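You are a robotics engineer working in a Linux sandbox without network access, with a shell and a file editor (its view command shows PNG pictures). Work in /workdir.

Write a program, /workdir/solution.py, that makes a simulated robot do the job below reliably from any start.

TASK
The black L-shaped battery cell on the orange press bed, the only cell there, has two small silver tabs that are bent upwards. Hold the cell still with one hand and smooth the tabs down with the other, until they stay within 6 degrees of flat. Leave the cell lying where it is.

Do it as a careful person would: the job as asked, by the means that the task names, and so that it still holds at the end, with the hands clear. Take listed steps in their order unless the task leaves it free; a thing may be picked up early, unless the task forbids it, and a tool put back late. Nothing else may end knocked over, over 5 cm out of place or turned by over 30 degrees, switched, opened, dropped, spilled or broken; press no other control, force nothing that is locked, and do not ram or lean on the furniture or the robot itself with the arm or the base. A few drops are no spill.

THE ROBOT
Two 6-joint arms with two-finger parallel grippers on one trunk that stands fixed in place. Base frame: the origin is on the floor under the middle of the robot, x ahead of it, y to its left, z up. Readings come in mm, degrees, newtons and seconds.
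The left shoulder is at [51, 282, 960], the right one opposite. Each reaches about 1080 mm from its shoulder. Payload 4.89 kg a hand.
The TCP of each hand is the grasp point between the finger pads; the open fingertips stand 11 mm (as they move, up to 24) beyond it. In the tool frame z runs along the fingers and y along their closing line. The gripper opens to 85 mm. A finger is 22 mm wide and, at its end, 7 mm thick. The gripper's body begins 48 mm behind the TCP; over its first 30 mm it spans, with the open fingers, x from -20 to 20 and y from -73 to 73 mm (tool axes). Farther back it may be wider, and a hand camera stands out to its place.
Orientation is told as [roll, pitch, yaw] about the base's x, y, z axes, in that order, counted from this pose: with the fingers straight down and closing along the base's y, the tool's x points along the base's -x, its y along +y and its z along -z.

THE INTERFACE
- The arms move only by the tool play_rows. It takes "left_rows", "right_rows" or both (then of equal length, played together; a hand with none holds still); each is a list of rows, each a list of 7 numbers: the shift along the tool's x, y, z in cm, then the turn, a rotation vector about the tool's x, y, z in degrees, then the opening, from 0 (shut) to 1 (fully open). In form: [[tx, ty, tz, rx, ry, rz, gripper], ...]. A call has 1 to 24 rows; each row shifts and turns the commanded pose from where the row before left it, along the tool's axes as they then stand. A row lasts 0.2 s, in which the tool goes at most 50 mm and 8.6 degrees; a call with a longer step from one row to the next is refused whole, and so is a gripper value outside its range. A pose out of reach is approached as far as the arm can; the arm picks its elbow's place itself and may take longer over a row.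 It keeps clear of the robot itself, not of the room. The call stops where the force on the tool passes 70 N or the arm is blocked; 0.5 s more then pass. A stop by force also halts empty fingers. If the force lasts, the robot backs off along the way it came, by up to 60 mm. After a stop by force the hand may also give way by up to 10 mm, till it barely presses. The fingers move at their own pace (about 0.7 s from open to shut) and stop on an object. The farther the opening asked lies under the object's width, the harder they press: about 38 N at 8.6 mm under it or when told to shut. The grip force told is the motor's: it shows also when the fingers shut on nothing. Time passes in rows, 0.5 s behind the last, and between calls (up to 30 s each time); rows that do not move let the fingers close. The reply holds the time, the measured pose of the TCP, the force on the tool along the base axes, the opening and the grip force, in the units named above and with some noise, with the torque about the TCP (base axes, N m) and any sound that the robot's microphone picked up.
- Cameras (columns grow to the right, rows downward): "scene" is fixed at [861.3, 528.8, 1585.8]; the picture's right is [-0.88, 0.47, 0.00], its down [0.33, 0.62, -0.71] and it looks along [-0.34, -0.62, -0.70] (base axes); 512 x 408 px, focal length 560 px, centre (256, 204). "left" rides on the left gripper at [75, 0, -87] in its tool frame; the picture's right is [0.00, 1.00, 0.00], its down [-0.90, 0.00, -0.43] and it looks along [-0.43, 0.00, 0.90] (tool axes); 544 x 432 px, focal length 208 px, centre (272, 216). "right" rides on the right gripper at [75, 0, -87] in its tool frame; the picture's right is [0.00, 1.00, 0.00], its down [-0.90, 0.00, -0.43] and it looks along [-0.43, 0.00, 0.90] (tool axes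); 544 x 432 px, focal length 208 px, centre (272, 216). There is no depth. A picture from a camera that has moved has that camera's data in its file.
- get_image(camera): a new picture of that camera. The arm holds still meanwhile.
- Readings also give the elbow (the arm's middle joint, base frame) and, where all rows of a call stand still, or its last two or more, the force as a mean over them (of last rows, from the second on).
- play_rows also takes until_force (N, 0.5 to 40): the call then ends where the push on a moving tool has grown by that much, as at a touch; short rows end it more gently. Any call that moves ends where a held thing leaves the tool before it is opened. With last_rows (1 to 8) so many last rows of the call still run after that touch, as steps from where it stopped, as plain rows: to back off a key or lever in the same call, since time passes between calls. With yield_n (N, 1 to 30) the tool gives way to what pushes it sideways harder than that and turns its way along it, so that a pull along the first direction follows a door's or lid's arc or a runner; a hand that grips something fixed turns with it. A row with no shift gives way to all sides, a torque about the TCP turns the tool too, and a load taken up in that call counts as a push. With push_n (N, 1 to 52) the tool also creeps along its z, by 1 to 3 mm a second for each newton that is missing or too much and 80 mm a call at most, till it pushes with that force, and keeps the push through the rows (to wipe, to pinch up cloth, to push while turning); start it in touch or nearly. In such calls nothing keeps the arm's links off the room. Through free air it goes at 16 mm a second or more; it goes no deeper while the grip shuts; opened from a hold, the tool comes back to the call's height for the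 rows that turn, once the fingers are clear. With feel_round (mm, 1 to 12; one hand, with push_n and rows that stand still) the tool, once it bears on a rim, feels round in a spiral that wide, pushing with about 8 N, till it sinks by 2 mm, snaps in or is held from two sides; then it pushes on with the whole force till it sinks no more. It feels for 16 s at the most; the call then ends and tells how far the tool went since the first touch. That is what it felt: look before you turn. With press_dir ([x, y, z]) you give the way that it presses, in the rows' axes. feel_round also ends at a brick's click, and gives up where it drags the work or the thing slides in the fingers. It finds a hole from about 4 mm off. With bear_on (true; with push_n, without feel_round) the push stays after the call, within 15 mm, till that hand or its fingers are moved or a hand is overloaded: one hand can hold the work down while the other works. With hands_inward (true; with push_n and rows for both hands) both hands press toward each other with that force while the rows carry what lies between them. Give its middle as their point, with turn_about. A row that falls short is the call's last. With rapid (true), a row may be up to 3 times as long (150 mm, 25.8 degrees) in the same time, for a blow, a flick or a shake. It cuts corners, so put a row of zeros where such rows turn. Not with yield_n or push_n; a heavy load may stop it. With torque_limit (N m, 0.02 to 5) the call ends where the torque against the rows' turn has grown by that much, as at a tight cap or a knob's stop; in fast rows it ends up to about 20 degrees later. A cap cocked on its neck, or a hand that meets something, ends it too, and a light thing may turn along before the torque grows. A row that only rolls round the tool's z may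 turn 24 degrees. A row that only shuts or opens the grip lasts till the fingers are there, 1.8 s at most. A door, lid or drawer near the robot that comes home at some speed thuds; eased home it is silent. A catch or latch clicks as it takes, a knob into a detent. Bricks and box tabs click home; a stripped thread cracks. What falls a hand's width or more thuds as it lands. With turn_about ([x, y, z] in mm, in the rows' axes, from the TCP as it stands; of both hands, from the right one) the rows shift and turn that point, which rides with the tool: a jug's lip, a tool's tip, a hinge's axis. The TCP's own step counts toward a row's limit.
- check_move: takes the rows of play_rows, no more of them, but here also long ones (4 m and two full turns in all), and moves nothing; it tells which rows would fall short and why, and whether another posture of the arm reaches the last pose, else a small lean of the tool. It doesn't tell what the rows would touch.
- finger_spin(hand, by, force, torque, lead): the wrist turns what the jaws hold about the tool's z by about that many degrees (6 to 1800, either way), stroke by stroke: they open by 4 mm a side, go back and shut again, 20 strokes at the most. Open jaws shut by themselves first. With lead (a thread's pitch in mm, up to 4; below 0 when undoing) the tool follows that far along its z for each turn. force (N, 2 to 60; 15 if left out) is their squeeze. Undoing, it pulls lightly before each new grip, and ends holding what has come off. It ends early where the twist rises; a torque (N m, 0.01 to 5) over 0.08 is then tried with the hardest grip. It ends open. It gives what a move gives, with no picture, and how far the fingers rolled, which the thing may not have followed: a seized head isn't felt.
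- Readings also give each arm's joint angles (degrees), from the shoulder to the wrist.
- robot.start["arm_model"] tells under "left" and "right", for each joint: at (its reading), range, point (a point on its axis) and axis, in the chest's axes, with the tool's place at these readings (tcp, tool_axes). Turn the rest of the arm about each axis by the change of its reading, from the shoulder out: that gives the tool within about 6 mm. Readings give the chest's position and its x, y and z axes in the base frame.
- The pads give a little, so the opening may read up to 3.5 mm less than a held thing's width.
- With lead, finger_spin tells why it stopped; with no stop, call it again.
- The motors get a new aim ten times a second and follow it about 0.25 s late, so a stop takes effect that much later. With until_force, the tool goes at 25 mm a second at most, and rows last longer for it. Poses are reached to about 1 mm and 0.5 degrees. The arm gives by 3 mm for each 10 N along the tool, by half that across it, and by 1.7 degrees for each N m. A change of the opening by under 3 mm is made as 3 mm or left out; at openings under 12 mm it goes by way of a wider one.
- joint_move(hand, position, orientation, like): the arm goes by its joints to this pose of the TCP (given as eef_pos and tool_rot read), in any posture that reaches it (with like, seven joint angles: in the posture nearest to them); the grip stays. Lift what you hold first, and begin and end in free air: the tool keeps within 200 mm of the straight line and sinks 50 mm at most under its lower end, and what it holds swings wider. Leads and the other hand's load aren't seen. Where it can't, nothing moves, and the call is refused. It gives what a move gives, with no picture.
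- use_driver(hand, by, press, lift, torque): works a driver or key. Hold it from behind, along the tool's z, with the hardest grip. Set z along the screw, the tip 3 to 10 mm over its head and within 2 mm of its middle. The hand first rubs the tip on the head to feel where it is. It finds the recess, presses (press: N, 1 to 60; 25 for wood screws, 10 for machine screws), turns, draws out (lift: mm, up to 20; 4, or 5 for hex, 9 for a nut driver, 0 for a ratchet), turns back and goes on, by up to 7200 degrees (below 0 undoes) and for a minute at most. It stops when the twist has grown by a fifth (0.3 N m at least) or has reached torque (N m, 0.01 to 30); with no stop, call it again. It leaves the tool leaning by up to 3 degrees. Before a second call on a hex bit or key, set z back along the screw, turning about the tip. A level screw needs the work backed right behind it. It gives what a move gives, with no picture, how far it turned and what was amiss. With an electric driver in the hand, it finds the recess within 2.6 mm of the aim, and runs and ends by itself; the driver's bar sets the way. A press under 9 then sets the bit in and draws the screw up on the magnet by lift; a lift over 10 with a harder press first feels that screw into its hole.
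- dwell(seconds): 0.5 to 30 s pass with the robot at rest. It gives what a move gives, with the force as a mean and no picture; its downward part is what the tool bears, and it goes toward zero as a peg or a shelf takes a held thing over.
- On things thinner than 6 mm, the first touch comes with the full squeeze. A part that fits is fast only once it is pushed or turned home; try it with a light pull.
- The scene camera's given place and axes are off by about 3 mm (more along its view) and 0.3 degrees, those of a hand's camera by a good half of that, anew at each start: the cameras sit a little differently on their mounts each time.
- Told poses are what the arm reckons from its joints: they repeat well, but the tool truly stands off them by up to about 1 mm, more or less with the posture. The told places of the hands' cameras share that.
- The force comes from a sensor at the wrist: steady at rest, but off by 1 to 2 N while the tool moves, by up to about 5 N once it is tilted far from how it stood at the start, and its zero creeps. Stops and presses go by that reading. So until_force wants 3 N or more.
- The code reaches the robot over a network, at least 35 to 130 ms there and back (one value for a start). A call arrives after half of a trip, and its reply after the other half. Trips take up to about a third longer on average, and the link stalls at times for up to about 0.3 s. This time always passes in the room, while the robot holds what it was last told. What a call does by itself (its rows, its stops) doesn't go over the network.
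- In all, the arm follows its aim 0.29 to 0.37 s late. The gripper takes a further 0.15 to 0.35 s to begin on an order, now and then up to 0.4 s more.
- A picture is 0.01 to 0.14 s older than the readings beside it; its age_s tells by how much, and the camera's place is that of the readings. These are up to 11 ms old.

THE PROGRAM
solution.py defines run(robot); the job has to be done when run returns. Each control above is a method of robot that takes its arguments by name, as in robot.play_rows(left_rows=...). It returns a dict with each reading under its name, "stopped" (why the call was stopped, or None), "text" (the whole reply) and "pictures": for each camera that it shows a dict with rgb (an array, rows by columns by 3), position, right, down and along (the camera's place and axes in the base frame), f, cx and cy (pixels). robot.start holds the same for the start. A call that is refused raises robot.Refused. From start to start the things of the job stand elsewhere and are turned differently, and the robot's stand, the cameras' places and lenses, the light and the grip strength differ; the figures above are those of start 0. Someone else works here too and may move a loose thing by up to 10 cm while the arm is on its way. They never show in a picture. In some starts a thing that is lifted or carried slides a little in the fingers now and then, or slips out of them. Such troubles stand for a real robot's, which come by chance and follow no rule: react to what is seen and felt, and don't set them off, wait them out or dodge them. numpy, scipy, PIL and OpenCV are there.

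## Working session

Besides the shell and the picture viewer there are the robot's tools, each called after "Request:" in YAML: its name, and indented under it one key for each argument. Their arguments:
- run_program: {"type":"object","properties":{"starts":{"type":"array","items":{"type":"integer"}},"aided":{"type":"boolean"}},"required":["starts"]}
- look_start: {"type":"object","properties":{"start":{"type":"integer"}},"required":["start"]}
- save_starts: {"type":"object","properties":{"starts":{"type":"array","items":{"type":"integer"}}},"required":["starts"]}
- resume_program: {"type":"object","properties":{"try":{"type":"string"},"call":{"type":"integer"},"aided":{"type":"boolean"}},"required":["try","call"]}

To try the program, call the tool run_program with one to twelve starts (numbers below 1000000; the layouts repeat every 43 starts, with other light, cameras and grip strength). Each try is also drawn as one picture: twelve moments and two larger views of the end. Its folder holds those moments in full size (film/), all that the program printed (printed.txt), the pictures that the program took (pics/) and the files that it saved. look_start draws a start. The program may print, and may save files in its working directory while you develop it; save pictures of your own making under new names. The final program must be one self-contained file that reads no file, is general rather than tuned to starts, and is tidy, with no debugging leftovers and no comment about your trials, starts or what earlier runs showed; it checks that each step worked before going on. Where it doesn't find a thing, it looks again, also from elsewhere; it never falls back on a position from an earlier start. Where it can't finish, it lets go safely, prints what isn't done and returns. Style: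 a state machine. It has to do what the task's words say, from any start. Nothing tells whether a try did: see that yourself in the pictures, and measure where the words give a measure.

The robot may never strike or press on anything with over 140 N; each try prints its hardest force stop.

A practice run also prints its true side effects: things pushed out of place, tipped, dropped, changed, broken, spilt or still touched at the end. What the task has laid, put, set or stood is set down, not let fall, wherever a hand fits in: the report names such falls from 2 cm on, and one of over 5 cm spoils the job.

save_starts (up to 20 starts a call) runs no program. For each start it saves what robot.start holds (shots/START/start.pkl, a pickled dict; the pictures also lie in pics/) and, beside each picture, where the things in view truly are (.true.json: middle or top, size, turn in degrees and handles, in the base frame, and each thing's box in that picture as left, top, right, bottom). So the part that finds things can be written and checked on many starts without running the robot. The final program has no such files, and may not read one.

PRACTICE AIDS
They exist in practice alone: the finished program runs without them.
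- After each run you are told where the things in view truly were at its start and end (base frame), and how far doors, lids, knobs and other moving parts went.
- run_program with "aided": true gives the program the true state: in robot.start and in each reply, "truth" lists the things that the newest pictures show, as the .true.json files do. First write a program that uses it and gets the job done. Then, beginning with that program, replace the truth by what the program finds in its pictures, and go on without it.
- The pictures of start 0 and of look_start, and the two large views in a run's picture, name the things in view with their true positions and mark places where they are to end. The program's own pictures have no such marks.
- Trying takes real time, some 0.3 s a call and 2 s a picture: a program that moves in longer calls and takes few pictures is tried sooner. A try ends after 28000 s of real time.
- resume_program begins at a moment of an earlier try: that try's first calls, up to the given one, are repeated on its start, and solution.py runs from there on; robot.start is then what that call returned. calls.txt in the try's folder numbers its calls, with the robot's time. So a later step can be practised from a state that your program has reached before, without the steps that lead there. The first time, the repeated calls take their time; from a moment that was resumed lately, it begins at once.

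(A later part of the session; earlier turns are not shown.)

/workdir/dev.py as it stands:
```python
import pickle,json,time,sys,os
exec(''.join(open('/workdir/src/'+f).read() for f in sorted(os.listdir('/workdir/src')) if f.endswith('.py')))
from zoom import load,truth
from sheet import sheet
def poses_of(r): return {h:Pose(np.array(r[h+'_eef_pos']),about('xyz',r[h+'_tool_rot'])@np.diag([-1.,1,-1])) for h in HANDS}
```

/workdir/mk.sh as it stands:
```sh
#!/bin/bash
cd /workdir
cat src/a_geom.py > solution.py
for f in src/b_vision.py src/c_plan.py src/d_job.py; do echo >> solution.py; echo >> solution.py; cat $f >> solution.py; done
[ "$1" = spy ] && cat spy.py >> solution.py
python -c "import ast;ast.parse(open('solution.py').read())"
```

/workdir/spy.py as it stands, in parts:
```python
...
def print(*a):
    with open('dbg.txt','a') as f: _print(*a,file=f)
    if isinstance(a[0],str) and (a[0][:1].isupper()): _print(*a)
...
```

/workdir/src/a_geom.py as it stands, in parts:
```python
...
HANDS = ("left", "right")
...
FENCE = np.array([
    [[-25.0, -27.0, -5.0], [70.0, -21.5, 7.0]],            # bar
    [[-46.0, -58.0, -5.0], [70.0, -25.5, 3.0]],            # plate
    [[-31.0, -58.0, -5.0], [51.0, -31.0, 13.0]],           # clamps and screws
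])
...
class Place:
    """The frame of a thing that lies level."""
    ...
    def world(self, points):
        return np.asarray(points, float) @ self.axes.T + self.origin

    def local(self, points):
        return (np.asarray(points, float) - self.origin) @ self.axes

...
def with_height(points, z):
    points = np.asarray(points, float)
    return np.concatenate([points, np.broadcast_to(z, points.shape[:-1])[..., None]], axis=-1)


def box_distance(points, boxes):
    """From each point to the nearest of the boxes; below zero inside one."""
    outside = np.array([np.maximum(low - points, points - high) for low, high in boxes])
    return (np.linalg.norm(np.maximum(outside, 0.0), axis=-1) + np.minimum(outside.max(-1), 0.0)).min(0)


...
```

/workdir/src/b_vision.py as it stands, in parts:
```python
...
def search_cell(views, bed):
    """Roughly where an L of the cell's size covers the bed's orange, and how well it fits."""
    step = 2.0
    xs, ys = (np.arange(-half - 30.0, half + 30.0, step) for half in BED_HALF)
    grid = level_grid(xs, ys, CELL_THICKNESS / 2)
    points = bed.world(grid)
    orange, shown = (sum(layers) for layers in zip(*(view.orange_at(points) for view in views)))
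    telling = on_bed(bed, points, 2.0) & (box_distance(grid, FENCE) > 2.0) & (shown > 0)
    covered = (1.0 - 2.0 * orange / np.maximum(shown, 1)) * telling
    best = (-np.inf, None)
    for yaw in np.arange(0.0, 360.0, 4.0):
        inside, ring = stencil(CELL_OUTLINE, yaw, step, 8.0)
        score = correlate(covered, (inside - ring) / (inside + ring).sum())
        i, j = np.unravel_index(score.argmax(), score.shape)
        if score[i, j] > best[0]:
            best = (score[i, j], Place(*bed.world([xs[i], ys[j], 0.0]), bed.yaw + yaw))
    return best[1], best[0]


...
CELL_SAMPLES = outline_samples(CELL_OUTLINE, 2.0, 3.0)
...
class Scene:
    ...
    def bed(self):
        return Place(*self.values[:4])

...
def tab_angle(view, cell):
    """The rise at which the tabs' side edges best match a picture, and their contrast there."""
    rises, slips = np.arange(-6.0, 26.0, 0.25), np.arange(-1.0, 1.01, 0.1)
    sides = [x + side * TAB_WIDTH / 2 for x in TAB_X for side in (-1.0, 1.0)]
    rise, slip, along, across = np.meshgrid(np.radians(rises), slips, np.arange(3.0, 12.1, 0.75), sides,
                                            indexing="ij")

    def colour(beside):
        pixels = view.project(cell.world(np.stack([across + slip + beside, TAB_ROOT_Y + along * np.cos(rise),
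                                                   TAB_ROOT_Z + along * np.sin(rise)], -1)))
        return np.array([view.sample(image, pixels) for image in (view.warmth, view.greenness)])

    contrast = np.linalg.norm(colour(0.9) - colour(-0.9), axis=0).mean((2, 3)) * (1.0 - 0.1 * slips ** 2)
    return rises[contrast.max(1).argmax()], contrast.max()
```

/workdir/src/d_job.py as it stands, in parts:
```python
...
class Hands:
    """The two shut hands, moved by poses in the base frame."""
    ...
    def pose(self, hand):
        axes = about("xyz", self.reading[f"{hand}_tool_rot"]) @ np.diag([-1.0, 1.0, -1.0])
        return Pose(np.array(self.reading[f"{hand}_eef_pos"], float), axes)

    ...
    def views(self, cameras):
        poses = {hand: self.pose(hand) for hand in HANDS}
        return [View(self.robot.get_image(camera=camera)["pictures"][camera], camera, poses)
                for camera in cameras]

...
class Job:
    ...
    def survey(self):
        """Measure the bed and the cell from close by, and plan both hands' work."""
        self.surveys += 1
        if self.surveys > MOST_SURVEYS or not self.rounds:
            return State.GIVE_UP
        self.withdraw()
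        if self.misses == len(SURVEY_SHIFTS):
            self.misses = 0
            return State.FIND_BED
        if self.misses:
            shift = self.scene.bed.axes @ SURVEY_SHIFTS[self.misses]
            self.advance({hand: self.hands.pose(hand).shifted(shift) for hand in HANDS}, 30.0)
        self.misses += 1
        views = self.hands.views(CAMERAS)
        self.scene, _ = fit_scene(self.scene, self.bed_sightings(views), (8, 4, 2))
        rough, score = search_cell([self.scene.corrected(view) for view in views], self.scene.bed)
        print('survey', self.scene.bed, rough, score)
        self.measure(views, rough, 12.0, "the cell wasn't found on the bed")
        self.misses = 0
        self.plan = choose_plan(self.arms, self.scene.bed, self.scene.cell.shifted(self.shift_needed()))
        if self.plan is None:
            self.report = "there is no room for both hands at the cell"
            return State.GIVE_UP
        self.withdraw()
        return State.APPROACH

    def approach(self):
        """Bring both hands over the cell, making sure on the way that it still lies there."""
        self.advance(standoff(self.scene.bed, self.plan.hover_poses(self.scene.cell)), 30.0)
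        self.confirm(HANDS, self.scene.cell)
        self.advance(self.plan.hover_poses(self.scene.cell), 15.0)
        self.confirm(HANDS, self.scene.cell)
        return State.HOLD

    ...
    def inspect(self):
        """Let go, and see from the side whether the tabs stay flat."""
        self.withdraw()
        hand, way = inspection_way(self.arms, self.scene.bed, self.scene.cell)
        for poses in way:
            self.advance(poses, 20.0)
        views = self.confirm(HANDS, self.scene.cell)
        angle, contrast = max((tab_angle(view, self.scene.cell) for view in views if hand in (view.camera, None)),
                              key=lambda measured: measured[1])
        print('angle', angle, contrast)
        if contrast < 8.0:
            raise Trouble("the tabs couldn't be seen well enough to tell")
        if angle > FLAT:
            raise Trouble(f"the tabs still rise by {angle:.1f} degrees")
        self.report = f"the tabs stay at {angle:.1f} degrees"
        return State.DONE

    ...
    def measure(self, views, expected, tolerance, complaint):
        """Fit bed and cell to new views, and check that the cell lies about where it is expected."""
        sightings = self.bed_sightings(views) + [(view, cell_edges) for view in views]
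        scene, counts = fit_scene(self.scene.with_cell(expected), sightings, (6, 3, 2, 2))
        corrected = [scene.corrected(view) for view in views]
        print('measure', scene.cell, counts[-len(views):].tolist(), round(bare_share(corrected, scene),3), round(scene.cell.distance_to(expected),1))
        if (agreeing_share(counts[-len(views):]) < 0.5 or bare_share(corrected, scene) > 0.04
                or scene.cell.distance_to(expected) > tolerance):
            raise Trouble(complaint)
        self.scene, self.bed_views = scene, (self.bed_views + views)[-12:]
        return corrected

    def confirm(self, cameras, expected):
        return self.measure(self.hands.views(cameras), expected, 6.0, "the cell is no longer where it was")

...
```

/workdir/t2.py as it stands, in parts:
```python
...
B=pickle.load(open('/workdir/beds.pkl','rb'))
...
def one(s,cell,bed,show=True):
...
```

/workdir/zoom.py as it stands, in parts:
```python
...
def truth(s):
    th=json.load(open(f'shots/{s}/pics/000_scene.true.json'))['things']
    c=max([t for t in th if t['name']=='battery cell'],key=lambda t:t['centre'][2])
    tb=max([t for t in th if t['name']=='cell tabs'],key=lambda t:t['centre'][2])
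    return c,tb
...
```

```bash
cd /workdir; sed -i 's/(1.0 - 0.1 \* slips \*\* 2)/(1.0 - 0.04 * slips ** 2)/' src/b_vision.py; sed -i 's/bare_share(corrected, scene) > 0.04/bare_share(corrected, scene) > 0.08/' src/d_job.py; ./mk.sh spy
cat > t4.py <<'E'
from t2 import *
rng=np.random.default_rng(int(sys.argv[1]))
n=0
while n<int(sys.argv[2]):
    s=int(rng.choice([0,5,20,29,32,3,15])); bed=Place(*B[s],875,0)
    cell=Place(bed.x+rng.uniform(-35,40),bed.y+rng.uniform(15,95),875,rng.uniform(-130,40))
    pts=bed.local(cell.world(with_height(np.vstack([CELL_SAMPLES[0],[[x,44] for x in (16,24,38,46)]]),1.0)))
    if pts[:,0].max()>76 or box_distance(pts[:-4],FENCE).min()<0: continue
    n+=1; print('maxx %.0f'%pts[-4:,0].max(),end=' '); one(s,cell,bed)
E
(OMP_NUM_THREADS=1 python t4.py 1 35 > o1.txt &  OMP_NUM_THREADS=1 python t4.py 2 35 > o2.txt; wait); cat o1.txt o2.txt | sort -k2 -n -r | cut -c1-170 | head -32; cat o1.txt o2.txt | grep -c NO
```

```text
maxx 75 15 [12. 70.] -41 r 45/-150/cam-129 (31.0, -18.0) 51/135/cam77 [[20.0, 6.4, 12.5]] w 0 gap 24 room 15 6 f 14 89 4.2s
maxx 74 0 [16. 83.] -20 r 39/-135/cam173 (31.0, -18.0) 45/120/cam99 [[20.0, 4.5, 12.5]] w 1 gap 27 room 18 9 f 10 115 4.5s
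maxx 73 3 [38. 56.] -110 l 45/120/cam99 (-37.0, -19.0) 45/-165/cam-86 [[42.0, 9.4, 12.5]] w 0 gap 53 room 15 5 f 7 21 4.1s
maxx 72 5 [13. 45.] -65 l 45/75/cam-160 (-37.0, -6.0) 45/-150/cam-71 [[20.0, 9.4, 12.5]] w 0 gap 15 room 19 6 f 10 55 4.2s
maxx 72 5 [12. 77.] -26 r 39/-150/cam-113 (31.0, -18.0) 45/120/cam120 [[20.0, 7.3, 12.5]] w 5 gap 25 room 20 9 f 11 109 4.3s
maxx 71 5 NO PLAN [28. 38.  0.] -93.4129115822945
maxx 69 5 [19. 58.] -83 l 39/75/cam-157 (-37.0, -19.0) 51/-150/cam-80 [[20.0, 9.4, 12.5]] w 0 gap 25 room 22 5 f 6 54 4.2s
maxx 68 15 [12. 92.] -14 r 33/-150/cam146 (31.0, -18.0) 51/120/cam62 [[20.0, 6.9, 12.5], [42.0, 6.9, 12.5]] w 0 gap 28 room 20 7 f 6 124 5.0s
maxx 67 15 [ 6. 78.] -61 l 45/135/cam174 (-37.0, -19.0) 39/-135/cam-172 [[20.0, 5.4, 10.0]] w 1 gap 27 room 21 10 f 7 84 4.3s
maxx 64 3 [22. 48.] -97 l 45/105/cam84 (-37.0, -19.0) 45/-165/cam-86 [[42.0, 9.2, 12.5], [20.0, 9.2, 12.5]] w 0 gap 28 room 15 6 f 8 20 4.2s
maxx 63 15 [ 1. 87.] -58 l 45/135/cam174 (-37.0, -19.0) 39/-135/cam-172 [[20.0, 5.5, 12.5]] w 1 gap 26 room 21 13 f 10 94 4.9s
maxx 60 32 [ 9. 82.] -6 r 45/-135/cam-174 (31.0, -18.0) 45/135/cam96 [[20.0, 5.1, 12.5], [42.0, 5.1, 12.5]] w 1 gap 24 room 21 10 f 7 117 4.7s
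maxx 59 15 [22. 71.] -108 l 45/90/cam129 (-37.0, -6.0) 51/-150/cam88 [[42.0, 8.5, 12.5], [20.0, 8.5, 12.5]] w 0 gap 37 room 16 10 f 9 29 4.4s
maxx 59 0 [-1. 54.] -25 r 45/-135/cam-96 (31.0, -18.0) 51/150/cam92 [[20.0, 6.5, 12.5], [42.0, 6.5, 12.5]] w 0 gap 18 room 21 11 f 11 74 5.0s
maxx 58 29 [16. 78.] -97 l 39/135/cam135 (-14.0, -19.0) 51/-135/cam-65 [[42.0, 7.9, 12.5], [20.0, 7.9, 12.5]] w 1 gap 25 room 22 5 f 14 36 2.6s
maxx 58 20 [-2. 86.] -26 r 45/-120/cam-159 (31.0, -18.0) 45/135/cam96 [[20.0, 4.7, 12.5], [42.0, 4.7, 12.5]] w 1 gap 22 room 21 8 f 8 104 4.6s
maxx 58 0 [ 2. 70.] -72 l 39/105/cam124 (-37.0, -19.0) 45/-135/cam-56 [[20.0, 8.9, 12.5], [42.0, 8.9, 12.5]] w 0 gap 31 room 23 7 f 15 48 4.6s
maxx 54 5 [ 6. 17.] -2 r 39/-120/cam-83 (10.0, -19.0) 45/150/cam111 [[20.0, 4.9, 12.5], [42.0, 4.9, 12.5]] w 1 gap 22 room 13 9 f 10 57 4.5s
maxx 54 0 [ 3. 78.] -80 l 45/120/cam159 (-14.0, -19.0) 45/-135/cam170 [[20.0, 6.1, 12.5], [42.0, 6.1, 10.0]] w 0 gap 26 room 21 8 f 8 47 4.4s
maxx 51 5 [10. 73.] -98 l 45/90/cam129 (-14.0, -19.0) 45/-135/cam-174 [[42.0, 6.3, 12.5], [20.0, 6.3, 12.5]] w 1 gap 25 room 21 9 f 10 31 4.4s
maxx 51 29 [-8. 51.] -67 l 45/120/cam159 (-37.0, -19.0) 39/-135/cam-172 [[20.0, 5.0, 12.5], [42.0, 5.0, 12.5]] w 1 gap 28 room 21 13 f 10 34 3.1s
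maxx 50 5 [-7. 49.] -17 r 45/-135/cam-96 (31.0, -18.0) 45/135/cam-170 [[20.0, 7.6, 12.5], [42.0, 7.6, 12.5]] w 0 gap 30 room 21 15 f 11 87 4.7s
maxx 49 29 [-14.  75.] -55 l 45/120/cam159 (-37.0, -19.0) 39/-135/cam-172 [[20.0, 5.7, 12.5], [42.0, 5.7, 12.5]] w 1 gap 23 room 21 15 f 12 67 3.3s
maxx 49 20 [ 7. 46.] 5 r 33/-105/cam-105 (-14.0, -19.0) 39/135/cam135 [[20.0, 7.3, 12.5], [42.0, 7.3, 12.5]] w 7 gap 32 room 20 10 f 12 92 4.4s
maxx 48 5 [-15.  82.] -43 r 39/-105/cam-124 (31.0, -18.0) 33/135/cam32 [[20.0, 4.0, 12.5], [42.0, 4.0, 12.5]] w 0 gap 29 room 23 8 f 9 93 4.7s
maxx 48 3 [-7. 40.] -12 r 45/-135/cam-96 (31.0, -18.0) 39/135/cam135 [[20.0, 7.5, 12.5], [42.0, 7.5, 12.5]] w 5 gap 25 room 21 8 f 14 75 4.7s
maxx 48 20 [ 5. 41.] 4 r 33/-105/cam-105 (-14.0, -19.0) 39/135/cam135 [[20.0, 7.3, 12.5], [42.0, 7.3, 12.5]] w 7 gap 31 room 22 10 f 13 87 4.8s
maxx 48 15 [-14.  68.] -34 r 39/-105/cam-124 (31.0, -18.0) 33/135/cam32 [[20.0, 4.6, 12.5], [42.0, 4.6, 12.5]] w 1 gap 31 room 21 8 f 9 88 5.1s
maxx 46 0 [15. 87.] 17 r 27/-135/cam148 (-14.0, -19.0) 39/105/cam105 [[20.0, 5.3, 12.5], [42.0, 5.3, 12.5]] w 9 gap 38 room 23 18 f 21 131 5.0s
maxx 45 29 [17. 59.] -123 l 45/120/cam81 (-37.0, -19.0) 33/-165/cam-147 [[42.0, 4.8, 12.5], [20.0, 4.8, 12.5]] w 1 gap 33 room 21 18 f 13 10 2.6s
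maxx 44 0 [-20.  36.] -51 l 45/120/cam159 (-37.0, -19.0) 33/-135/cam-170 [[20.0, 4.5, 12.5], [42.0, 4.5, 12.5]] w 1 gap 21 room 21 12 f 16 36 4.7s
maxx 43 29 [18. 52.] 23 r 39/-120/cam-120 (-14.0, -19.0) 39/135/cam135 [[20.0, 6.6, 12.5], [42.0, 6.6, 12.5]] w 8 gap 33 room 19 18 f 15 100 2.6s
1
```

```bash
cd /workdir; cat > t5.py <<'E'
from t2 import *
rng=np.random.default_rng(int(sys.argv[1]))
for s in map(int,sys.argv[2:]):
  c,_=truth(s); bed=Place(*B[s],875,0)
  for dx,dy,da in ((3,0,0),(2,2,1),(2,-2,-1),(4,0,0),(6,0,0)):
    one(s,Place(c['centre'][0]+dx,c['centre'][1]+dy,875,c['yaw']+da),bed)
E
(OMP_NUM_THREADS=1 python t5.py 1 5 38 > o1.txt &  OMP_NUM_THREADS=1 python t5.py 2 28 7 > o2.txt; wait); cat o1.txt o2.txt | cut -c1-170
```

```text
5 [12. 61.] -68 l 45/75/cam-160 (-37.0, -6.0) 45/-150/cam-71 [[20.0, 9.4, 12.5]] w 0 gap 18 room 19 7 f 11 68 4.3s
5 [11. 63.] -67 l 39/75/cam94 (-37.0, -19.0) 45/-135/cam-56 [[20.0, 9.1, 12.5]] w 0 gap 29 room 20 4 f 13 65 4.3s
5 [11. 59.] -69 l 39/90/cam109 (-37.0, -19.0) 45/-135/cam-56 [[20.0, 9.1, 12.5]] w 0 gap 29 room 23 4 f 13 60 4.6s
5 [13. 61.] -68 l 45/75/cam-160 (-37.0, -6.0) 45/-150/cam-71 [[20.0, 9.4, 12.5]] w 0 gap 18 room 19 6 f 10 68 5.0s
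5 [15. 61.] -68 l 45/75/cam-160 (-37.0, -6.0) 45/-150/cam-71 [[20.0, 9.4, 12.5]] w 0 gap 18 room 19 4 f 8 68 4.6s
38 [-5. 57.] -41 r 39/-120/cam-120 (31.0, -18.0) 33/135/cam32 [[20.0, 4.1, 12.5]] w 1 gap 32 room 22 9 f 15 85 4.8s
38 [-6. 59.] -40 r 39/-120/cam-120 (31.0, -18.0) 33/135/cam32 [[20.0, 4.1, 12.5]] w 1 gap 32 room 22 12 f 16 87 4.9s
38 [-6. 55.] -42 r 39/-120/cam-120 (31.0, -18.0) 33/135/cam32 [[20.0, 4.0, 12.5]] w 1 gap 31 room 22 7 f 16 82 5.0s
38 [-4. 57.] -41 r 39/-120/cam-120 (31.0, -18.0) 33/135/cam32 [[20.0, 4.1, 12.5]] w 1 gap 32 room 22 9 f 14 85 4.9s
38 [-2. 57.] -41 r 39/-120/cam-120 (31.0, -18.0) 33/135/cam32 [[20.0, 4.1, 12.5]] w 1 gap 32 room 22 8 f 12 85 4.9s
28 [ 6. 78.] -31 r 45/-120/cam-159 (31.0, -18.0) 45/120/cam120 [[20.0, 7.3, 12.5]] w 4 gap 27 room 19 9 f 14 106 4.5s
28 [ 5. 80.] -30 r 45/-135/cam-174 (31.0, -18.0) 45/120/cam99 [[20.0, 4.3, 12.5]] w 1 gap 26 room 19 10 f 16 106 4.5s
28 [ 5. 76.] -32 r 45/-120/cam-159 (31.0, -18.0) 45/120/cam120 [[20.0, 7.3, 12.5]] w 4 gap 27 room 18 9 f 15 104 4.6s
28 [ 7. 78.] -31 r 45/-120/cam-159 (31.0, -18.0) 45/120/cam120 [[20.0, 7.3, 12.5]] w 4 gap 27 room 19 9 f 13 106 4.5s
28 [ 9. 78.] -31 r 45/-120/cam-159 (31.0, -18.0) 45/120/cam120 [[20.0, 7.3, 12.5]] w 4 gap 27 room 19 9 f 11 106 4.8s
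7 [-2. 40.] -154 l 39/120/cam172 (-14.0, -19.0) 27/-105/cam-88 [[42.0, 6.9, 10.0], [20.0, 6.9, 12.5]] w 2 gap 33 room 22 9 f 62 3 5.6s
7 [-3. 42.] -153 l 39/120/cam172 (-14.0, -19.0) 27/-105/cam-88 [[42.0, 6.9, 12.5], [20.0, 6.9, 12.5]] w 2 gap 33 room 22 9 f 62 3 5.6s
7 [-3. 38.] -155 l 39/120/cam172 (-14.0, -19.0) 27/-105/cam-105 [[20.0, 9.0, 12.5]] w 7 gap 35 room 22 11 f 63 7 4.9s
7 [-1. 40.] -154 l 39/120/cam172 (-14.0, -19.0) 27/-105/cam-88 [[42.0, 6.9, 10.0], [20.0, 6.9, 12.5]] w 2 gap 33 room 22 9 f 61 3 5.3s
7 [ 1. 40.] -154 l 39/120/cam172 (-14.0, -19.0) 27/-105/cam-88 [[42.0, 6.9, 10.0], [20.0, 6.9, 12.5]] w 2 gap 33 room 22 8 f 59 3 4.7s
```

```bash
cd /workdir; python - <<'E'
import re
j=open('/workdir/src/d_job.py').read()
j='\n'.join(l for l in j.split('\n') if not l.strip().startswith("print('"))
j=j.replace('''        rough, score = search_cell(''','''        rough = search_cell(''')
j=j.replace("views = self.confirm(HANDS, self.scene.cell)","views = self.confirm(self.scene.cell)").replace("self.confirm(HANDS, ","self.confirm(").replace('''    def confirm(self, cameras, expected):
        return self.measure(self.hands.views(cameras),''','''    def confirm(self, expected):
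        return self.measure(self.hands.views(HANDS),''')
open('/workdir/src/d_job.py','w').write(j)
v=open('/workdir/src/b_vision.py').read()
v=v.replace('''"""Roughly where an L of the cell's size covers the bed's orange, and how well it fits."""''','''"""Roughly where an L of the cell's size covers the bed's orange."""''')
v=v.replace('''bed.yaw + yaw))
    return best[1], best[0]''','''bed.yaw + yaw))
    return best[1]''')
open('/workdir/src/b_vision.py','w').write(v)
s=open('/workdir/spy.py').read()
s+='''
def _wrap(name,fmt):
    f=globals()[name]
    def g(*a):
        r=f(*a); print(name,fmt(r,*a)); return r
    globals()[name]=g
_wrap('tab_angle',lambda r,*a:r); _wrap('search_bed',lambda r,*a:r); _wrap('search_cell',lambda r,*a:r)
_wrap('bare_share',lambda r,v,s:(round(r,3),s.cell)); _wrap('agreeing_share',lambda r,*a:round(r,2))
_wrap('choose_plan',lambda p,*a:p and (p.holder,p.hold_point,np.round(p.strokes,1).tolist()))
_press=Hands.press
def _p(s,h,*a,**k):
    _press(s,h,*a,**k); print('press',h,s.pose(h).tip,s.reading[h+'_force'],s.unloaded[h])
Hands.press=_p
'''
open('/workdir/spy.py','w').write(s)
E
./mk.sh spy
```

```text
(no output)
```

Request:
run_program:
  starts: [87,88,89,92,94,96,97,98]

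```text
start 87: the program ran to its end; ended at 71 s after 45 calls; force stops 0; side effects: none; picture: runs/017_start87/film.png
truly, at the start (base frame, mm): battery cell middle [862.0, 55.0, 877.0], turned 94.0 degrees; cell tabs middle [823.0, 83.0, 878.0], turned to 18.0 degrees (shut 0.0, open 20.0); battery cell middle [730.0, 249.0, 862.0], turned -89.0 degrees; battery cell middle [727.0, 372.0, 862.0], turned -89.0 degrees; cell tabs middle [768.0, 219.0, 863.0], turned to 12.7 degrees (shut 0.0, open 20.0); cell tabs middle [764.0, 343.0, 863.0], turned to 17.4 degrees (shut 0.0, open 20.0); cell tray middle [826.0, 313.0, 861.0], turned -89.0 degrees; battery cell middle [826.0, 375.0, 862.0], turned -88.0 degrees; cell tray middle [826.0, 313.0, 852.0], turned -89.0 degrees; green press button middle [768.0, -60.0, 836.0], slid to -0.0 (shut 0.0, open 3.0); cell tray middle [826.0, 313.0, 842.0], turned -89.0 degrees; cell tray middle [826.0, 313.0, 833.0], turned -89.0 degrees; cell tray middle [826.0, 313.0, 823.0], turned -89.0 degrees; press power switch middle [748.0, -70.0, 789.0], turned to 22.0 degrees (shut -22.0, open 22.0); cell tray middle [826.0, 313.0, 814.0], turned -89.0 degrees; cell tabs middle [863.0, 345.0, 863.0], turned to 17.4 degrees (shut 0.0, open 20.0)
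truly, at the end (base frame, mm): battery cell middle [862.0, 55.0, 877.0], turned 94.0 degrees; cell tabs middle [823.0, 83.0, 877.0], turned to 4.6 degrees (shut 0.0, open 20.0); cell tabs middle [768.0, 219.0, 863.0], turned to 12.7 degrees (shut 0.0, open 20.0); battery cell middle [730.0, 249.0, 862.0], turned -89.0 degrees; green press button middle [768.0, -60.0, 836.0], slid to -0.0 (shut 0.0, open 3.0); counter reset button middle [771.0, -8.0, 836.0], slid to -0.0 (shut 0.0, open 2.0); press ram middle [929.0, 0.0, 931.0], slid to 0.0 (shut 0.0, open 10.0); press power switch middle [748.0, -70.0, 789.0], turned to 22.0 degrees (shut -22.0, open 22.0); cell tray middle [826.0, 313.0, 861.0], turned -89.0 degrees; cell tabs middle [764.0, 343.0, 863.0], turned to 17.4 degrees (shut 0.0, open 20.0); cell tray middle [826.0, 313.0, 852.0], turned -89.0 degrees; battery cell middle [928.0, 253.0, 862.0], turned -89.0 degrees; cell tray middle [826.0, 313.0, 842.0], turned -89.0 degrees; battery cell middle [727.0, 372.0, 862.0], turned -89.0 degrees; cell tray middle [826.0, 313.0, 833.0], turned -89.0 degrees; cell tray middle [826.0, 313.0, 823.0], turned -89.0 degrees
truly, parts that move: cell tabs turns from 0 (shut) to 20 (open) degrees: 18 at the start, -4 to 18 on the way, 4.6 at the end; cell tabs turns from 0 (shut) to 20 (open) degrees: 12.7 at the start, 12.7 to 12.7 on the way, 12.7 at the end; cell tabs turns from 0 (shut) to 20 (open) degrees: 17.4 at the start, 17.4 to 17.4 on the way, 17.4 at the end; green press button slides from 0 (shut) to 3 (open) mm: -0 at the start, -0 to -0 on the way, -0 at the end; press power switch turns from -22 (shut) to 22 (open) degrees: 22 at the start, 22 to 22 on the way, 22 at the end; cell tabs turns from 0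 (shut) to 20 (open) degrees: 17.4 at the start, 17.4 to 17.4 on the way, 17.4 at the end; cell tabs turns from 0 (shut) to 20 (open) degrees: 18 at the start, 18 to 18 on the way, 18 at the end; press ram slides from 0 (shut) to 10 (open) mm: 0 at the start, 0 to 0 on the way, 0 at the end
Done: the tabs stay at 4.5 degrees.

start 88: the program ran to its end; ended at 69 s after 45 calls; force stops 0; side effects: none; picture: runs/017_start88/film.png
truly, at the start (base frame, mm): battery cell middle [757.0, -70.0, 877.0], turned 94.0 degrees; cell tabs middle [718.0, -42.0, 878.0], turned to 18.0 degrees (shut 0.0, open 20.0); battery cell middle [680.0, 149.0, 862.0], turned -89.0 degrees; cell tabs middle [718.0, 119.0, 863.0], turned to 12.7 degrees (shut 0.0, open 20.0); battery cell middle [677.0, 272.0, 862.0], turned -89.0 degrees; cell tabs middle [714.0, 243.0, 863.0], turned to 17.4 degrees (shut 0.0, open 20.0); cell tray middle [776.0, 213.0, 861.0], turned -89.0 degrees; cell tray middle [776.0, 213.0, 852.0], turned -89.0 degrees; battery cell middle [776.0, 275.0, 862.0], turned -88.0 degrees; cell tray middle [776.0, 213.0, 842.0], turned -89.0 degrees; cell tray middle [776.0, 213.0, 833.0], turned -89.0 degrees; cell tray middle [776.0, 213.0, 823.0], turned -89.0 degrees; cell tabs middle [813.0, 245.0, 863.0], turned to 17.4 degrees (shut 0.0, open 20.0); cell tray middle [776.0, 213.0, 814.0], turned -89.0 degrees; cell tray middle [776.0, 213.0, 804.0], turned -89.0 degrees; cell tray middle [776.0, 213.0, 795.0], turned -89.0 degrees
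truly, at the end (base frame, mm): battery cell middle [757.0, -70.0, 877.0], turned 94.0 degrees; cell tabs middle [717.0, -42.0, 877.0], turned to 4.6 degrees (shut 0.0, open 20.0); cell tabs middle [718.0, 119.0, 863.0], turned to 12.7 degrees (shut 0.0, open 20.0); battery cell middle [680.0, 149.0, 862.0], turned -89.0 degrees; green press button middle [718.0, -160.0, 836.0], slid to -0.0 (shut 0.0, open 3.0); counter reset button middle [721.0, -108.0, 836.0], slid to -0.0 (shut 0.0, open 2.0); press ram middle [879.0, -100.0, 931.0], slid to 0.0 (shut 0.0, open 10.0); press power switch middle [698.0, -170.0, 789.0], turned to 22.0 degrees (shut -22.0, open 22.0); cell tray middle [776.0, 213.0, 861.0], turned -89.0 degrees; cell tabs middle [714.0, 243.0, 863.0], turned to 17.4 degrees (shut 0.0, open 20.0); cell tray middle [776.0, 213.0, 852.0], turned -89.0 degrees; battery cell middle [877.0, 153.0, 862.0], turned -89.0 degrees; cell tray middle [776.0, 213.0, 842.0], turned -89.0 degrees; battery cell middle [677.0, 272.0, 862.0], turned -89.0 degrees; cell tray middle [776.0, 213.0, 833.0], turned -89.0 degrees; cell tray middle [776.0, 213.0, 823.0], turned -89.0 degrees
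truly, parts that move: cell tabs turns from 0 (shut) to 20 (open) degrees: 18 at the start, -4 to 18 on the way, 4.6 at the end; cell tabs turns from 0 (shut) to 20 (open) degrees: 12.7 at the start, 12.7 to 12.7 on the way, 12.7 at the end; cell tabs turns from 0 (shut) to 20 (open) degrees: 17.4 at the start, 17.4 to 17.4 on the way, 17.4 at the end; cell tabs turns from 0 (shut) to 20 (open) degrees: 17.4 at the start, 17.4 to 17.4 on the way, 17.4 at the end; green press button slides from 0 (shut) to 3 (open) mm: -0 at the start, -0 to -0 on the way, -0 at the end; press ram slides from 0 (shut) to 10 (open) mm: 0 at the start, 0 to 0 on the way, 0 at the end; press power switch turns from -22 (shut) to 22 (open) degrees: 22 at the start, 22 to 22 on the way, 22 at the end; counter reset button slides from 0 (shut) to 2 (open) mm: -0 at the start, -0 to -0 on the way, -0 at the end
Done: the tabs stay at 5.5 degrees.

start 89: the program ran to its end; ended at 74 s after 50 calls; force stops 0; side effects: none; picture: runs/017_start89/film.png
truly, at the start (base frame, mm): battery cell middle [755.0, -6.0, 877.0], turned 83.0 degrees; cell tabs middle [722.0, 29.0, 878.0], turned to 18.0 degrees (shut 0.0, open 20.0); battery cell middle [677.0, 322.0, 862.0], turned -89.0 degrees; cell tabs middle [714.0, 293.0, 863.0], turned to 17.4 degrees (shut 0.0, open 20.0); battery cell middle [680.0, 199.0, 862.0], turned -89.0 degrees; cell tabs middle [718.0, 169.0, 863.0], turned to 12.7 degrees (shut 0.0, open 20.0); battery cell middle [776.0, 325.0, 862.0], turned -88.0 degrees; cell tray middle [776.0, 263.0, 861.0], turned -89.0 degrees; cell tray middle [776.0, 263.0, 852.0], turned -89.0 degrees; cell tray middle [776.0, 263.0, 842.0], turned -89.0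 degrees; cell tabs middle [813.0, 295.0, 863.0], turned to 17.4 degrees (shut 0.0, open 20.0); cell tray middle [776.0, 263.0, 833.0], turned -89.0 degrees; cell tray middle [776.0, 263.0, 823.0], turned -89.0 degrees; cell tray middle [776.0, 263.0, 814.0], turned -89.0 degrees; cell tray middle [776.0, 263.0, 804.0], turned -89.0 degrees; battery cell middle [874.0, 327.0, 862.0], turned -89.0 degrees
truly, at the end (base frame, mm): battery cell middle [755.0, -7.0, 877.0], turned 83.0 degrees; cell tabs middle [722.0, 28.0, 877.0], turned to 4.6 degrees (shut 0.0, open 20.0); cell tabs middle [718.0, 169.0, 863.0], turned to 12.7 degrees (shut 0.0, open 20.0); battery cell middle [680.0, 199.0, 862.0], turned -89.0 degrees; green press button middle [718.0, -110.0, 836.0], slid to -0.0 (shut 0.0, open 3.0); counter reset button middle [721.0, -58.0, 836.0], slid to -0.0 (shut 0.0, open 2.0); press ram middle [879.0, -50.0, 931.0], slid to 0.0 (shut 0.0, open 10.0); press power switch middle [698.0, -120.0, 789.0], turned to 22.0 degrees (shut -22.0, open 22.0); cell tray middle [776.0, 263.0, 861.0], turned -89.0 degrees; cell tray middle [776.0, 263.0, 852.0], turned -89.0 degrees; battery cell middle [878.0, 203.0, 862.0], turned -89.0 degrees; cell tray middle [776.0, 263.0, 842.0], turned -89.0 degrees; battery cell middle [677.0, 322.0, 862.0], turned -89.0 degrees; cell tray middle [776.0, 263.0, 833.0], turned -89.0 degrees; cell tray middle [776.0, 263.0, 823.0], turned -89.0 degrees; battery cell middle [776.0, 325.0, 862.0], turned -88.0 degrees
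truly, parts that move: cell tabs turns from 0 (shut) to 20 (open) degrees: 18 at the start, 18 to 18 on the way, 18 at the end; cell tabs turns from 0 (shut) to 20 (open) degrees: 17.4 at the start, 17.4 to 17.4 on the way, 17.4 at the end; cell tabs turns from 0 (shut) to 20 (open) degrees: 12.7 at the start, 12.7 to 12.7 on the way, 12.7 at the end; cell tabs turns from 0 (shut) to 20 (open) degrees: 17.4 at the start, 17.4 to 17.4 on the way, 17.4 at the end; green press button slides from 0 (shut) to 3 (open) mm: -0 at the start, -0 to -0 on the way, -0 at the end; counter reset button slides from 0 (shut) to 2 (open) mm: -0 at the start, -0 to -0 on the way, -0 at the end; press ram slides from 0 (shut) to 10 (open) mm: 0 at the start, 0 to 0 on the way, 0 at the end; press power switch turns from -22 (shut) to 22 (open) degrees: 22 at the start, 22 to 22 on the way, 22 at the end
SURVEY: the cell wasn't found on the bed
Done: the tabs stay at 5.2 degrees.

start 92: the program ran to its end; ended at 68 s after 44 calls; force stops 0; side effects: none; picture: runs/017_start92/film.png
truly, at the start (base frame, mm): battery cell middle [788.0, -29.0, 877.0], turned 58.0 degrees; cell tabs middle [773.0, 17.0, 878.0], turned to 18.0 degrees (shut 0.0, open 20.0); battery cell middle [677.0, 272.0, 862.0], turned -89.0 degrees; cell tabs middle [714.0, 243.0, 863.0], turned to 17.4 degrees (shut 0.0, open 20.0); battery cell middle [680.0, 149.0, 862.0], turned -89.0 degrees; battery cell middle [776.0, 275.0, 862.0], turned -88.0 degrees; cell tray middle [776.0, 213.0, 861.0], turned -89.0 degrees; cell tray middle [776.0, 213.0, 852.0], turned -89.0 degrees; cell tabs middle [718.0, 119.0, 863.0], turned to 12.7 degrees (shut 0.0, open 20.0); cell tabs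 middle [813.0, 245.0, 863.0], turned to 17.4 degrees (shut 0.0, open 20.0); cell tray middle [776.0, 213.0, 842.0], turned -89.0 degrees; cell tray middle [776.0, 213.0, 833.0], turned -89.0 degrees; cell tray middle [776.0, 213.0, 823.0], turned -89.0 degrees; cell tray middle [776.0, 213.0, 814.0], turned -89.0 degrees; cell tray middle [776.0, 213.0, 804.0], turned -89.0 degrees; battery cell middle [874.0, 277.0, 862.0], turned -89.0 degrees
truly, at the end (base frame, mm): battery cell middle [788.0, -29.0, 877.0], turned 58.0 degrees; cell tabs middle [773.0, 17.0, 877.0], turned to 4.6 degrees (shut 0.0, open 20.0); cell tabs middle [718.0, 119.0, 863.0], turned to 12.7 degrees (shut 0.0, open 20.0); battery cell middle [680.0, 149.0, 862.0], turned -89.0 degrees; green press button middle [718.0, -160.0, 836.0], slid to -0.0 (shut 0.0, open 3.0); counter reset button middle [721.0, -108.0, 836.0], slid to -0.0 (shut 0.0, open 2.0); press ram middle [879.0, -100.0, 931.0], slid to 0.0 (shut 0.0, open 10.0); press power switch middle [698.0, -170.0, 789.0], turned to 22.0 degrees (shut -22.0, open 22.0); cell tray middle [776.0, 213.0, 861.0], turned -89.0 degrees; cell tabs middle [714.0, 243.0, 863.0], turned to 17.4 degrees (shut 0.0, open 20.0); cell tray middle [776.0, 213.0, 852.0], turned -89.0 degrees; battery cell middle [877.0, 153.0, 862.0], turned -89.0 degrees; cell tray middle [776.0, 213.0, 842.0], turned -89.0 degrees; battery cell middle [677.0, 272.0, 862.0], turned -89.0 degrees; cell tray middle [776.0, 213.0, 833.0], turned -89.0 degrees; cell tray middle [776.0, 213.0, 823.0], turned -89.0 degrees
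truly, parts that move: cell tabs turns from 0 (shut) to 20 (open) degrees: 18 at the start, -4 to 18 on the way, 4.6 at the end; cell tabs turns from 0 (shut) to 20 (open) degrees: 17.4 at the start, 17.4 to 17.4 on the way, 17.4 at the end; cell tabs turns from 0 (shut) to 20 (open) degrees: 12.7 at the start, 12.7 to 12.7 on the way, 12.7 at the end; cell tabs turns from 0 (shut) to 20 (open) degrees: 17.4 at the start, 17.4 to 17.4 on the way, 17.4 at the end; green press button slides from 0 (shut) to 3 (open) mm: -0 at the start, -0 to -0 on the way, -0 at the end; press ram slides from 0 (shut) to 10 (open) mm: 0 at the start, 0 to 0 on the way, 0 at the end; press power switch turns from -22 (shut) to 22 (open) degrees: 22 at the start, 22 to 22 on the way, 22 at the end; counter reset button slides from 0 (shut) to 2 (open) mm: -0 at the start, -0 to -0 on the way, -0 at the end
Done: the tabs stay at 3.5 degrees.

start 94: the program ran to its end; ended at 189 s after 124 calls; force stops 0; side effects: none; picture: runs/017_start94/film.png
truly, at the start (base frame, mm): battery cell middle [746.0, -9.0, 877.0], turned -73.0 degrees; cell tabs middle [790.0, -28.0, 878.0], turned to 18.0 degrees (shut 0.0, open 20.0); battery cell middle [680.0, 199.0, 862.0], turned -89.0 degrees; battery cell middle [677.0, 323.0, 862.0], turned -88.0 degrees; cell tabs middle [718.0, 169.0, 863.0], turned to 12.7 degrees (shut 0.0, open 20.0); cell tabs middle [714.0, 293.0, 863.0], turned to 17.4 degrees (shut 0.0, open 20.0); cell tray middle [776.0, 263.0, 861.0], turned -89.0 degrees; cell tray middle [776.0, 263.0, 852.0], turned -89.0 degrees; battery cell middle [775.0, 325.0, 862.0], turned -88.0 degrees; cell tray middle [776.0, 263.0, 842.0], turned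 -89.0 degrees; cell tray middle [776.0, 263.0, 833.0], turned -89.0 degrees; cell tray middle [776.0, 263.0, 823.0], turned -89.0 degrees; cell tabs middle [813.0, 295.0, 863.0], turned to 17.4 degrees (shut 0.0, open 20.0); cell tray middle [776.0, 263.0, 814.0], turned -89.0 degrees; cell tray middle [776.0, 263.0, 804.0], turned -89.0 degrees; cell tray middle [776.0, 263.0, 795.0], turned -89.0 degrees
truly, at the end (base frame, mm): battery cell middle [746.0, -9.0, 877.0], turned -73.0 degrees; cell tabs middle [790.0, -28.0, 877.0], turned to 4.6 degrees (shut 0.0, open 20.0); cell tabs middle [718.0, 169.0, 863.0], turned to 12.7 degrees (shut 0.0, open 20.0); battery cell middle [680.0, 199.0, 862.0], turned -89.0 degrees; green press button middle [718.0, -110.0, 836.0], slid to -0.0 (shut 0.0, open 3.0); counter reset button middle [721.0, -58.0, 836.0], slid to -0.0 (shut 0.0, open 2.0); press ram middle [879.0, -50.0, 931.0], slid to 0.0 (shut 0.0, open 10.0); press power switch middle [698.0, -120.0, 789.0], turned to 22.0 degrees (shut -22.0, open 22.0); cell tray middle [776.0, 263.0, 861.0], turned -89.0 degrees; cell tabs middle [714.0, 293.0, 863.0], turned to 17.4 degrees (shut 0.0, open 20.0); cell tray middle [776.0, 263.0, 852.0], turned -89.0 degrees; cell tray middle [776.0, 263.0, 842.0], turned -89.0 degrees; battery cell middle [877.0, 203.0, 862.0], turned -89.0 degrees; battery cell middle [677.0, 323.0, 862.0], turned -88.0 degrees; cell tray middle [776.0, 263.0, 833.0], turned -89.0 degrees; cell tray middle [776.0, 263.0, 823.0], turned -89.0 degrees
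truly, parts that move: cell tabs turns from 0 (shut) to 20 (open) degrees: 18 at the start, -4 to 18 on the way, -4 at the end; cell tabs turns from 0 (shut) to 20 (open) degrees: 12.7 at the start, 12.7 to 12.7 on the way, 12.7 at the end; cell tabs turns from 0 (shut) to 20 (open) degrees: 17.4 at the start, 17.4 to 17.4 on the way, 17.4 at the end; cell tabs turns from 0 (shut) to 20 (open) degrees: 17.4 at the start, 17.4 to 17.4 on the way, 17.4 at the end; green press button slides from 0 (shut) to 3 (open) mm: -0 at the start, -0 to -0 on the way, -0 at the end; press ram slides from 0 (shut) to 10 (open) mm: 0 at the start, 0 to 0 on the way, 0 at the end; press power switch turns from -22 (shut) to 22 (open) degrees: 22 at the start, 22 to 22 on the way, 22 at the end; counter reset button slides from 0 (shut) to 2 (open) mm: -0 at the start, -0 to -0 on the way, -0 at the end
INSPECT: the tabs still rise by 9.2 degrees
INSPECT: the tabs still rise by 7.0 degrees
INSPECT: the tabs still rise by 7.5 degrees
Not done: flattening the tabs, as the tabs still rise by 7.5 degrees.

start 96: the program ran to its end; ended at 70 s after 46 calls; force stops 0; side effects: none; picture: runs/017_start96/film.png
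truly, at the start (base frame, mm): battery cell middle [763.0, 72.0, 877.0], turned 81.0 degrees; cell tabs middle [731.0, 108.0, 878.0], turned to 18.0 degrees (shut 0.0, open 20.0); battery cell middle [680.0, 249.0, 862.0], turned -89.0 degrees; battery cell middle [677.0, 372.0, 862.0], turned -89.0 degrees; cell tabs middle [714.0, 343.0, 863.0], turned to 17.4 degrees (shut 0.0, open 20.0); cell tabs middle [718.0, 219.0, 863.0], turned to 12.7 degrees (shut 0.0, open 20.0); cell tray middle [776.0, 313.0, 861.0], turned -89.0 degrees; battery cell middle [776.0, 375.0, 862.0], turned -88.0 degrees; cell tray middle [776.0, 313.0, 852.0], turned -89.0 degrees; cell tray middle [776.0, 313.0, 842.0], turned -89.0 degrees; cell tray middle [776.0, 313.0, 833.0], turned -89.0 degrees; cell tray middle [776.0, 313.0, 823.0], turned -89.0 degrees; cell tabs middle [813.0, 345.0, 863.0], turned to 17.4 degrees (shut 0.0, open 20.0); cell tray middle [776.0, 313.0, 814.0], turned -89.0 degrees; cell tray middle [776.0, 313.0, 804.0], turned -89.0 degrees; cell tray middle [776.0, 313.0, 795.0], turned -89.0 degrees
truly, at the end (base frame, mm): battery cell middle [763.0, 72.0, 877.0], turned 81.0 degrees; cell tabs middle [731.0, 108.0, 877.0], turned to 4.6 degrees (shut 0.0, open 20.0); cell tabs middle [718.0, 219.0, 863.0], turned to 12.7 degrees (shut 0.0, open 20.0); battery cell middle [680.0, 249.0, 862.0], turned -89.0 degrees; green press button middle [718.0, -60.0, 836.0], slid to -0.0 (shut 0.0, open 3.0); counter reset button middle [721.0, -8.0, 836.0], slid to -0.0 (shut 0.0, open 2.0); press ram middle [879.0, 0.0, 931.0], slid to 0.0 (shut 0.0, open 10.0); press power switch middle [698.0, -70.0, 789.0], turned to 22.0 degrees (shut -22.0, open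 22.0); cell tray middle [776.0, 313.0, 861.0], turned -89.0 degrees; cell tray middle [776.0, 313.0, 852.0], turned -89.0 degrees; battery cell middle [878.0, 253.0, 862.0], turned -89.0 degrees; cell tray middle [776.0, 313.0, 842.0], turned -89.0 degrees; battery cell middle [677.0, 372.0, 862.0], turned -89.0 degrees; cell tray middle [776.0, 313.0, 833.0], turned -89.0 degrees; cell tray middle [776.0, 313.0, 823.0], turned -89.0 degrees; battery cell middle [776.0, 375.0, 862.0], turned -88.0 degrees
truly, parts that move: cell tabs turns from 0 (shut) to 20 (open) degrees: 18 at the start, -4 to 18 on the way, 4.6 at the end; cell tabs turns from 0 (shut) to 20 (open) degrees: 17.4 at the start, 17.4 to 17.4 on the way, 17.4 at the end; cell tabs turns from 0 (shut) to 20 (open) degrees: 12.7 at the start, 12.7 to 12.7 on the way, 12.7 at the end; cell tabs turns from 0 (shut) to 20 (open) degrees: 17.4 at the start, 17.4 to 17.4 on the way, 17.4 at the end; green press button slides from 0 (shut) to 3 (open) mm: -0 at the start, -0 to -0 on the way, -0 at the end; press ram slides from 0 (shut) to 10 (open) mm: 0 at the start, 0 to 0 on the way, 0 at the end; press power switch turns from -22 (shut) to 22 (open) degrees: 22 at the start, 22 to 22 on the way, 22 at the end; counter reset button slides from 0 (shut) to 2 (open) mm: -0 at the start, -0 to -0 on the way, -0 at the end
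Done: the tabs stay at 5.8 degrees.

start 97: the program ran to its end; ended at 65 s after 44 calls; force stops 0; side effects: none; picture: runs/017_start97/film.png
truly, at the start (base frame, mm): battery cell middle [791.0, 30.0, 877.0], turned -172.0 degrees; cell tabs middle [766.0, -11.0, 878.0], turned to 18.0 degrees (shut 0.0, open 20.0); battery cell middle [677.0, 323.0, 862.0], turned -88.0 degrees; battery cell middle [680.0, 199.0, 862.0], turned -89.0 degrees; green press button middle [718.0, -110.0, 836.0], slid to -0.0 (shut 0.0, open 3.0); cell tabs middle [714.0, 293.0, 863.0], turned to 17.4 degrees (shut 0.0, open 20.0); cell tabs middle [718.0, 169.0, 863.0], turned to 12.7 degrees (shut 0.0, open 20.0); counter reset button middle [721.0, -58.0, 836.0], slid to -0.0 (shut 0.0, open 2.0); battery cell middle [775.0, 325.0, 862.0], turned -88.0 degrees; cell tray middle [776.0, 263.0, 861.0], turned -89.0 degrees; cell tray middle [776.0, 263.0, 852.0], turned -89.0 degrees; cell tray middle [776.0, 263.0, 842.0], turned -89.0 degrees; cell tray middle [776.0, 263.0, 833.0], turned -89.0 degrees; cell tabs middle [813.0, 295.0, 863.0], turned to 17.4 degrees (shut 0.0, open 20.0); cell tray middle [776.0, 263.0, 823.0], turned -89.0 degrees; press ram middle [879.0, -50.0, 931.0], slid to 0.0 (shut 0.0, open 10.0)
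truly, at the end (base frame, mm): battery cell middle [791.0, 30.0, 877.0], turned -172.0 degrees; cell tabs middle [766.0, -11.0, 877.0], turned to 4.6 degrees (shut 0.0, open 20.0); cell tabs middle [718.0, 169.0, 863.0], turned to 12.7 degrees (shut 0.0, open 20.0); battery cell middle [680.0, 199.0, 862.0], turned -89.0 degrees; green press button middle [718.0, -110.0, 836.0], slid to -0.0 (shut 0.0, open 3.0); counter reset button middle [721.0, -58.0, 836.0], slid to -0.0 (shut 0.0, open 2.0); press ram middle [879.0, -50.0, 931.0], slid to 0.0 (shut 0.0, open 10.0); press power switch middle [698.0, -120.0, 789.0], turned to 22.0 degrees (shut -22.0, open 22.0); cell tray middle [776.0, 263.0, 861.0], turned -89.0 degrees; cell tabs middle [714.0, 293.0, 863.0], turned to 17.4 degrees (shut 0.0, open 20.0); cell tray middle [776.0, 263.0, 852.0], turned -89.0 degrees; cell tray middle [776.0, 263.0, 842.0], turned -89.0 degrees; battery cell middle [877.0, 203.0, 862.0], turned -89.0 degrees; battery cell middle [677.0, 323.0, 862.0], turned -88.0 degrees; cell tray middle [776.0, 263.0, 833.0], turned -89.0 degrees; cell tray middle [776.0, 263.0, 823.0], turned -89.0 degrees
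truly, parts that move: cell tabs turns from 0 (shut) to 20 (open) degrees: 18 at the start, 18 to 18 on the way, 18 at the end; green press button slides from 0 (shut) to 3 (open) mm: -0 at the start, -0 to -0 on the way, -0 at the end; cell tabs turns from 0 (shut) to 20 (open) degrees: 17.4 at the start, 17.4 to 17.4 on the way, 17.4 at the end; cell tabs turns from 0 (shut) to 20 (open) degrees: 12.7 at the start, 12.7 to 12.7 on the way, 12.7 at the end; counter reset button slides from 0 (shut) to 2 (open) mm: -0 at the start, -0 to -0 on the way, -0 at the end; cell tabs turns from 0 (shut) to 20 (open) degrees: 17.4 at the start, 17.4 to 17.4 on the way, 17.4 at the end; press ram slides from 0 (shut) to 10 (open) mm: 0 at the start, 0 to 0 on the way, 0 at the end; cell tabs turns from 0 (shut) to 20 (open) degrees: 16.5 at the start, 16.5 to 16.5 on the way, 16.5 at the end
Done: the tabs stay at 4.5 degrees.

start 98: the program ran to its end; ended at 73 s after 45 calls; force stops 0; side effects: none; picture: runs/017_start98/film.png
truly, at the start (base frame, mm): battery cell middle [754.0, 1.0, 877.0], turned 54.0 degrees; cell tabs middle [742.0, 47.0, 878.0], turned to 18.0 degrees (shut 0.0, open 20.0); battery cell middle [677.0, 322.0, 862.0], turned -89.0 degrees; battery cell middle [680.0, 199.0, 862.0], turned -89.0 degrees; cell tabs middle [714.0, 293.0, 863.0], turned to 17.4 degrees (shut 0.0, open 20.0); cell tabs middle [718.0, 169.0, 863.0], turned to 12.7 degrees (shut 0.0, open 20.0); battery cell middle [776.0, 325.0, 862.0], turned -88.0 degrees; cell tray middle [776.0, 263.0, 861.0], turned -89.0 degrees; cell tray middle [776.0, 263.0, 852.0], turned -89.0 degrees; cell tray middle [776.0, 263.0, 842.0], turned -89.0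 degrees; cell tray middle [776.0, 263.0, 833.0], turned -89.0 degrees; cell tabs middle [813.0, 295.0, 863.0], turned to 17.4 degrees (shut 0.0, open 20.0); cell tray middle [776.0, 263.0, 823.0], turned -89.0 degrees; cell tray middle [776.0, 263.0, 814.0], turned -89.0 degrees; cell tray middle [776.0, 263.0, 804.0], turned -89.0 degrees; cell tray middle [776.0, 263.0, 795.0], turned -89.0 degrees
truly, at the end (base frame, mm): battery cell middle [754.0, 1.0, 877.0], turned 54.0 degrees; cell tabs middle [742.0, 48.0, 877.0], turned to 4.6 degrees (shut 0.0, open 20.0); cell tabs middle [718.0, 169.0, 863.0], turned to 12.7 degrees (shut 0.0, open 20.0); battery cell middle [680.0, 199.0, 862.0], turned -89.0 degrees; green press button middle [718.0, -110.0, 836.0], slid to -0.0 (shut 0.0, open 3.0); counter reset button middle [721.0, -58.0, 836.0], slid to -0.0 (shut 0.0, open 2.0); press ram middle [879.0, -50.0, 931.0], slid to 0.0 (shut 0.0, open 10.0); press power switch middle [698.0, -120.0, 789.0], turned to 22.0 degrees (shut -22.0, open 22.0); cell tray middle [776.0, 263.0, 861.0], turned -89.0 degrees; cell tabs middle [714.0, 293.0, 863.0], turned to 17.4 degrees (shut 0.0, open 20.0); cell tray middle [776.0, 263.0, 852.0], turned -89.0 degrees; battery cell middle [878.0, 203.0, 862.0], turned -89.0 degrees; cell tray middle [776.0, 263.0, 842.0], turned -89.0 degrees; battery cell middle [677.0, 322.0, 862.0], turned -89.0 degrees; cell tray middle [776.0, 263.0, 833.0], turned -89.0 degrees; cell tray middle [776.0, 263.0, 823.0], turned -89.0 degrees
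truly, parts that move: cell tabs turns from 0 (shut) to 20 (open) degrees: 18 at the start, -4 to 18 on the way, 4.6 at the end; cell tabs turns from 0 (shut) to 20 (open) degrees: 17.4 at the start, 17.4 to 17.4 on the way, 17.4 at the end; cell tabs turns from 0 (shut) to 20 (open) degrees: 12.7 at the start, 12.7 to 12.7 on the way, 12.7 at the end; cell tabs turns from 0 (shut) to 20 (open) degrees: 17.4 at the start, 17.4 to 17.4 on the way, 17.4 at the end; green press button slides from 0 (shut) to 3 (open) mm: -0 at the start, -0 to -0 on the way, -0 at the end; press ram slides from 0 (shut) to 10 (open) mm: 0 at the start, 0 to 0 on the way, 0 at the end; press power switch turns from -22 (shut) to 22 (open) degrees: 22 at the start, 22 to 22 on the way, 22 at the end; counter reset button slides from 0 (shut) to 2 (open) mm: -0 at the start, -0 to -0 on the way, -0 at the end
Done: the tabs stay at 5.8 degrees.
```

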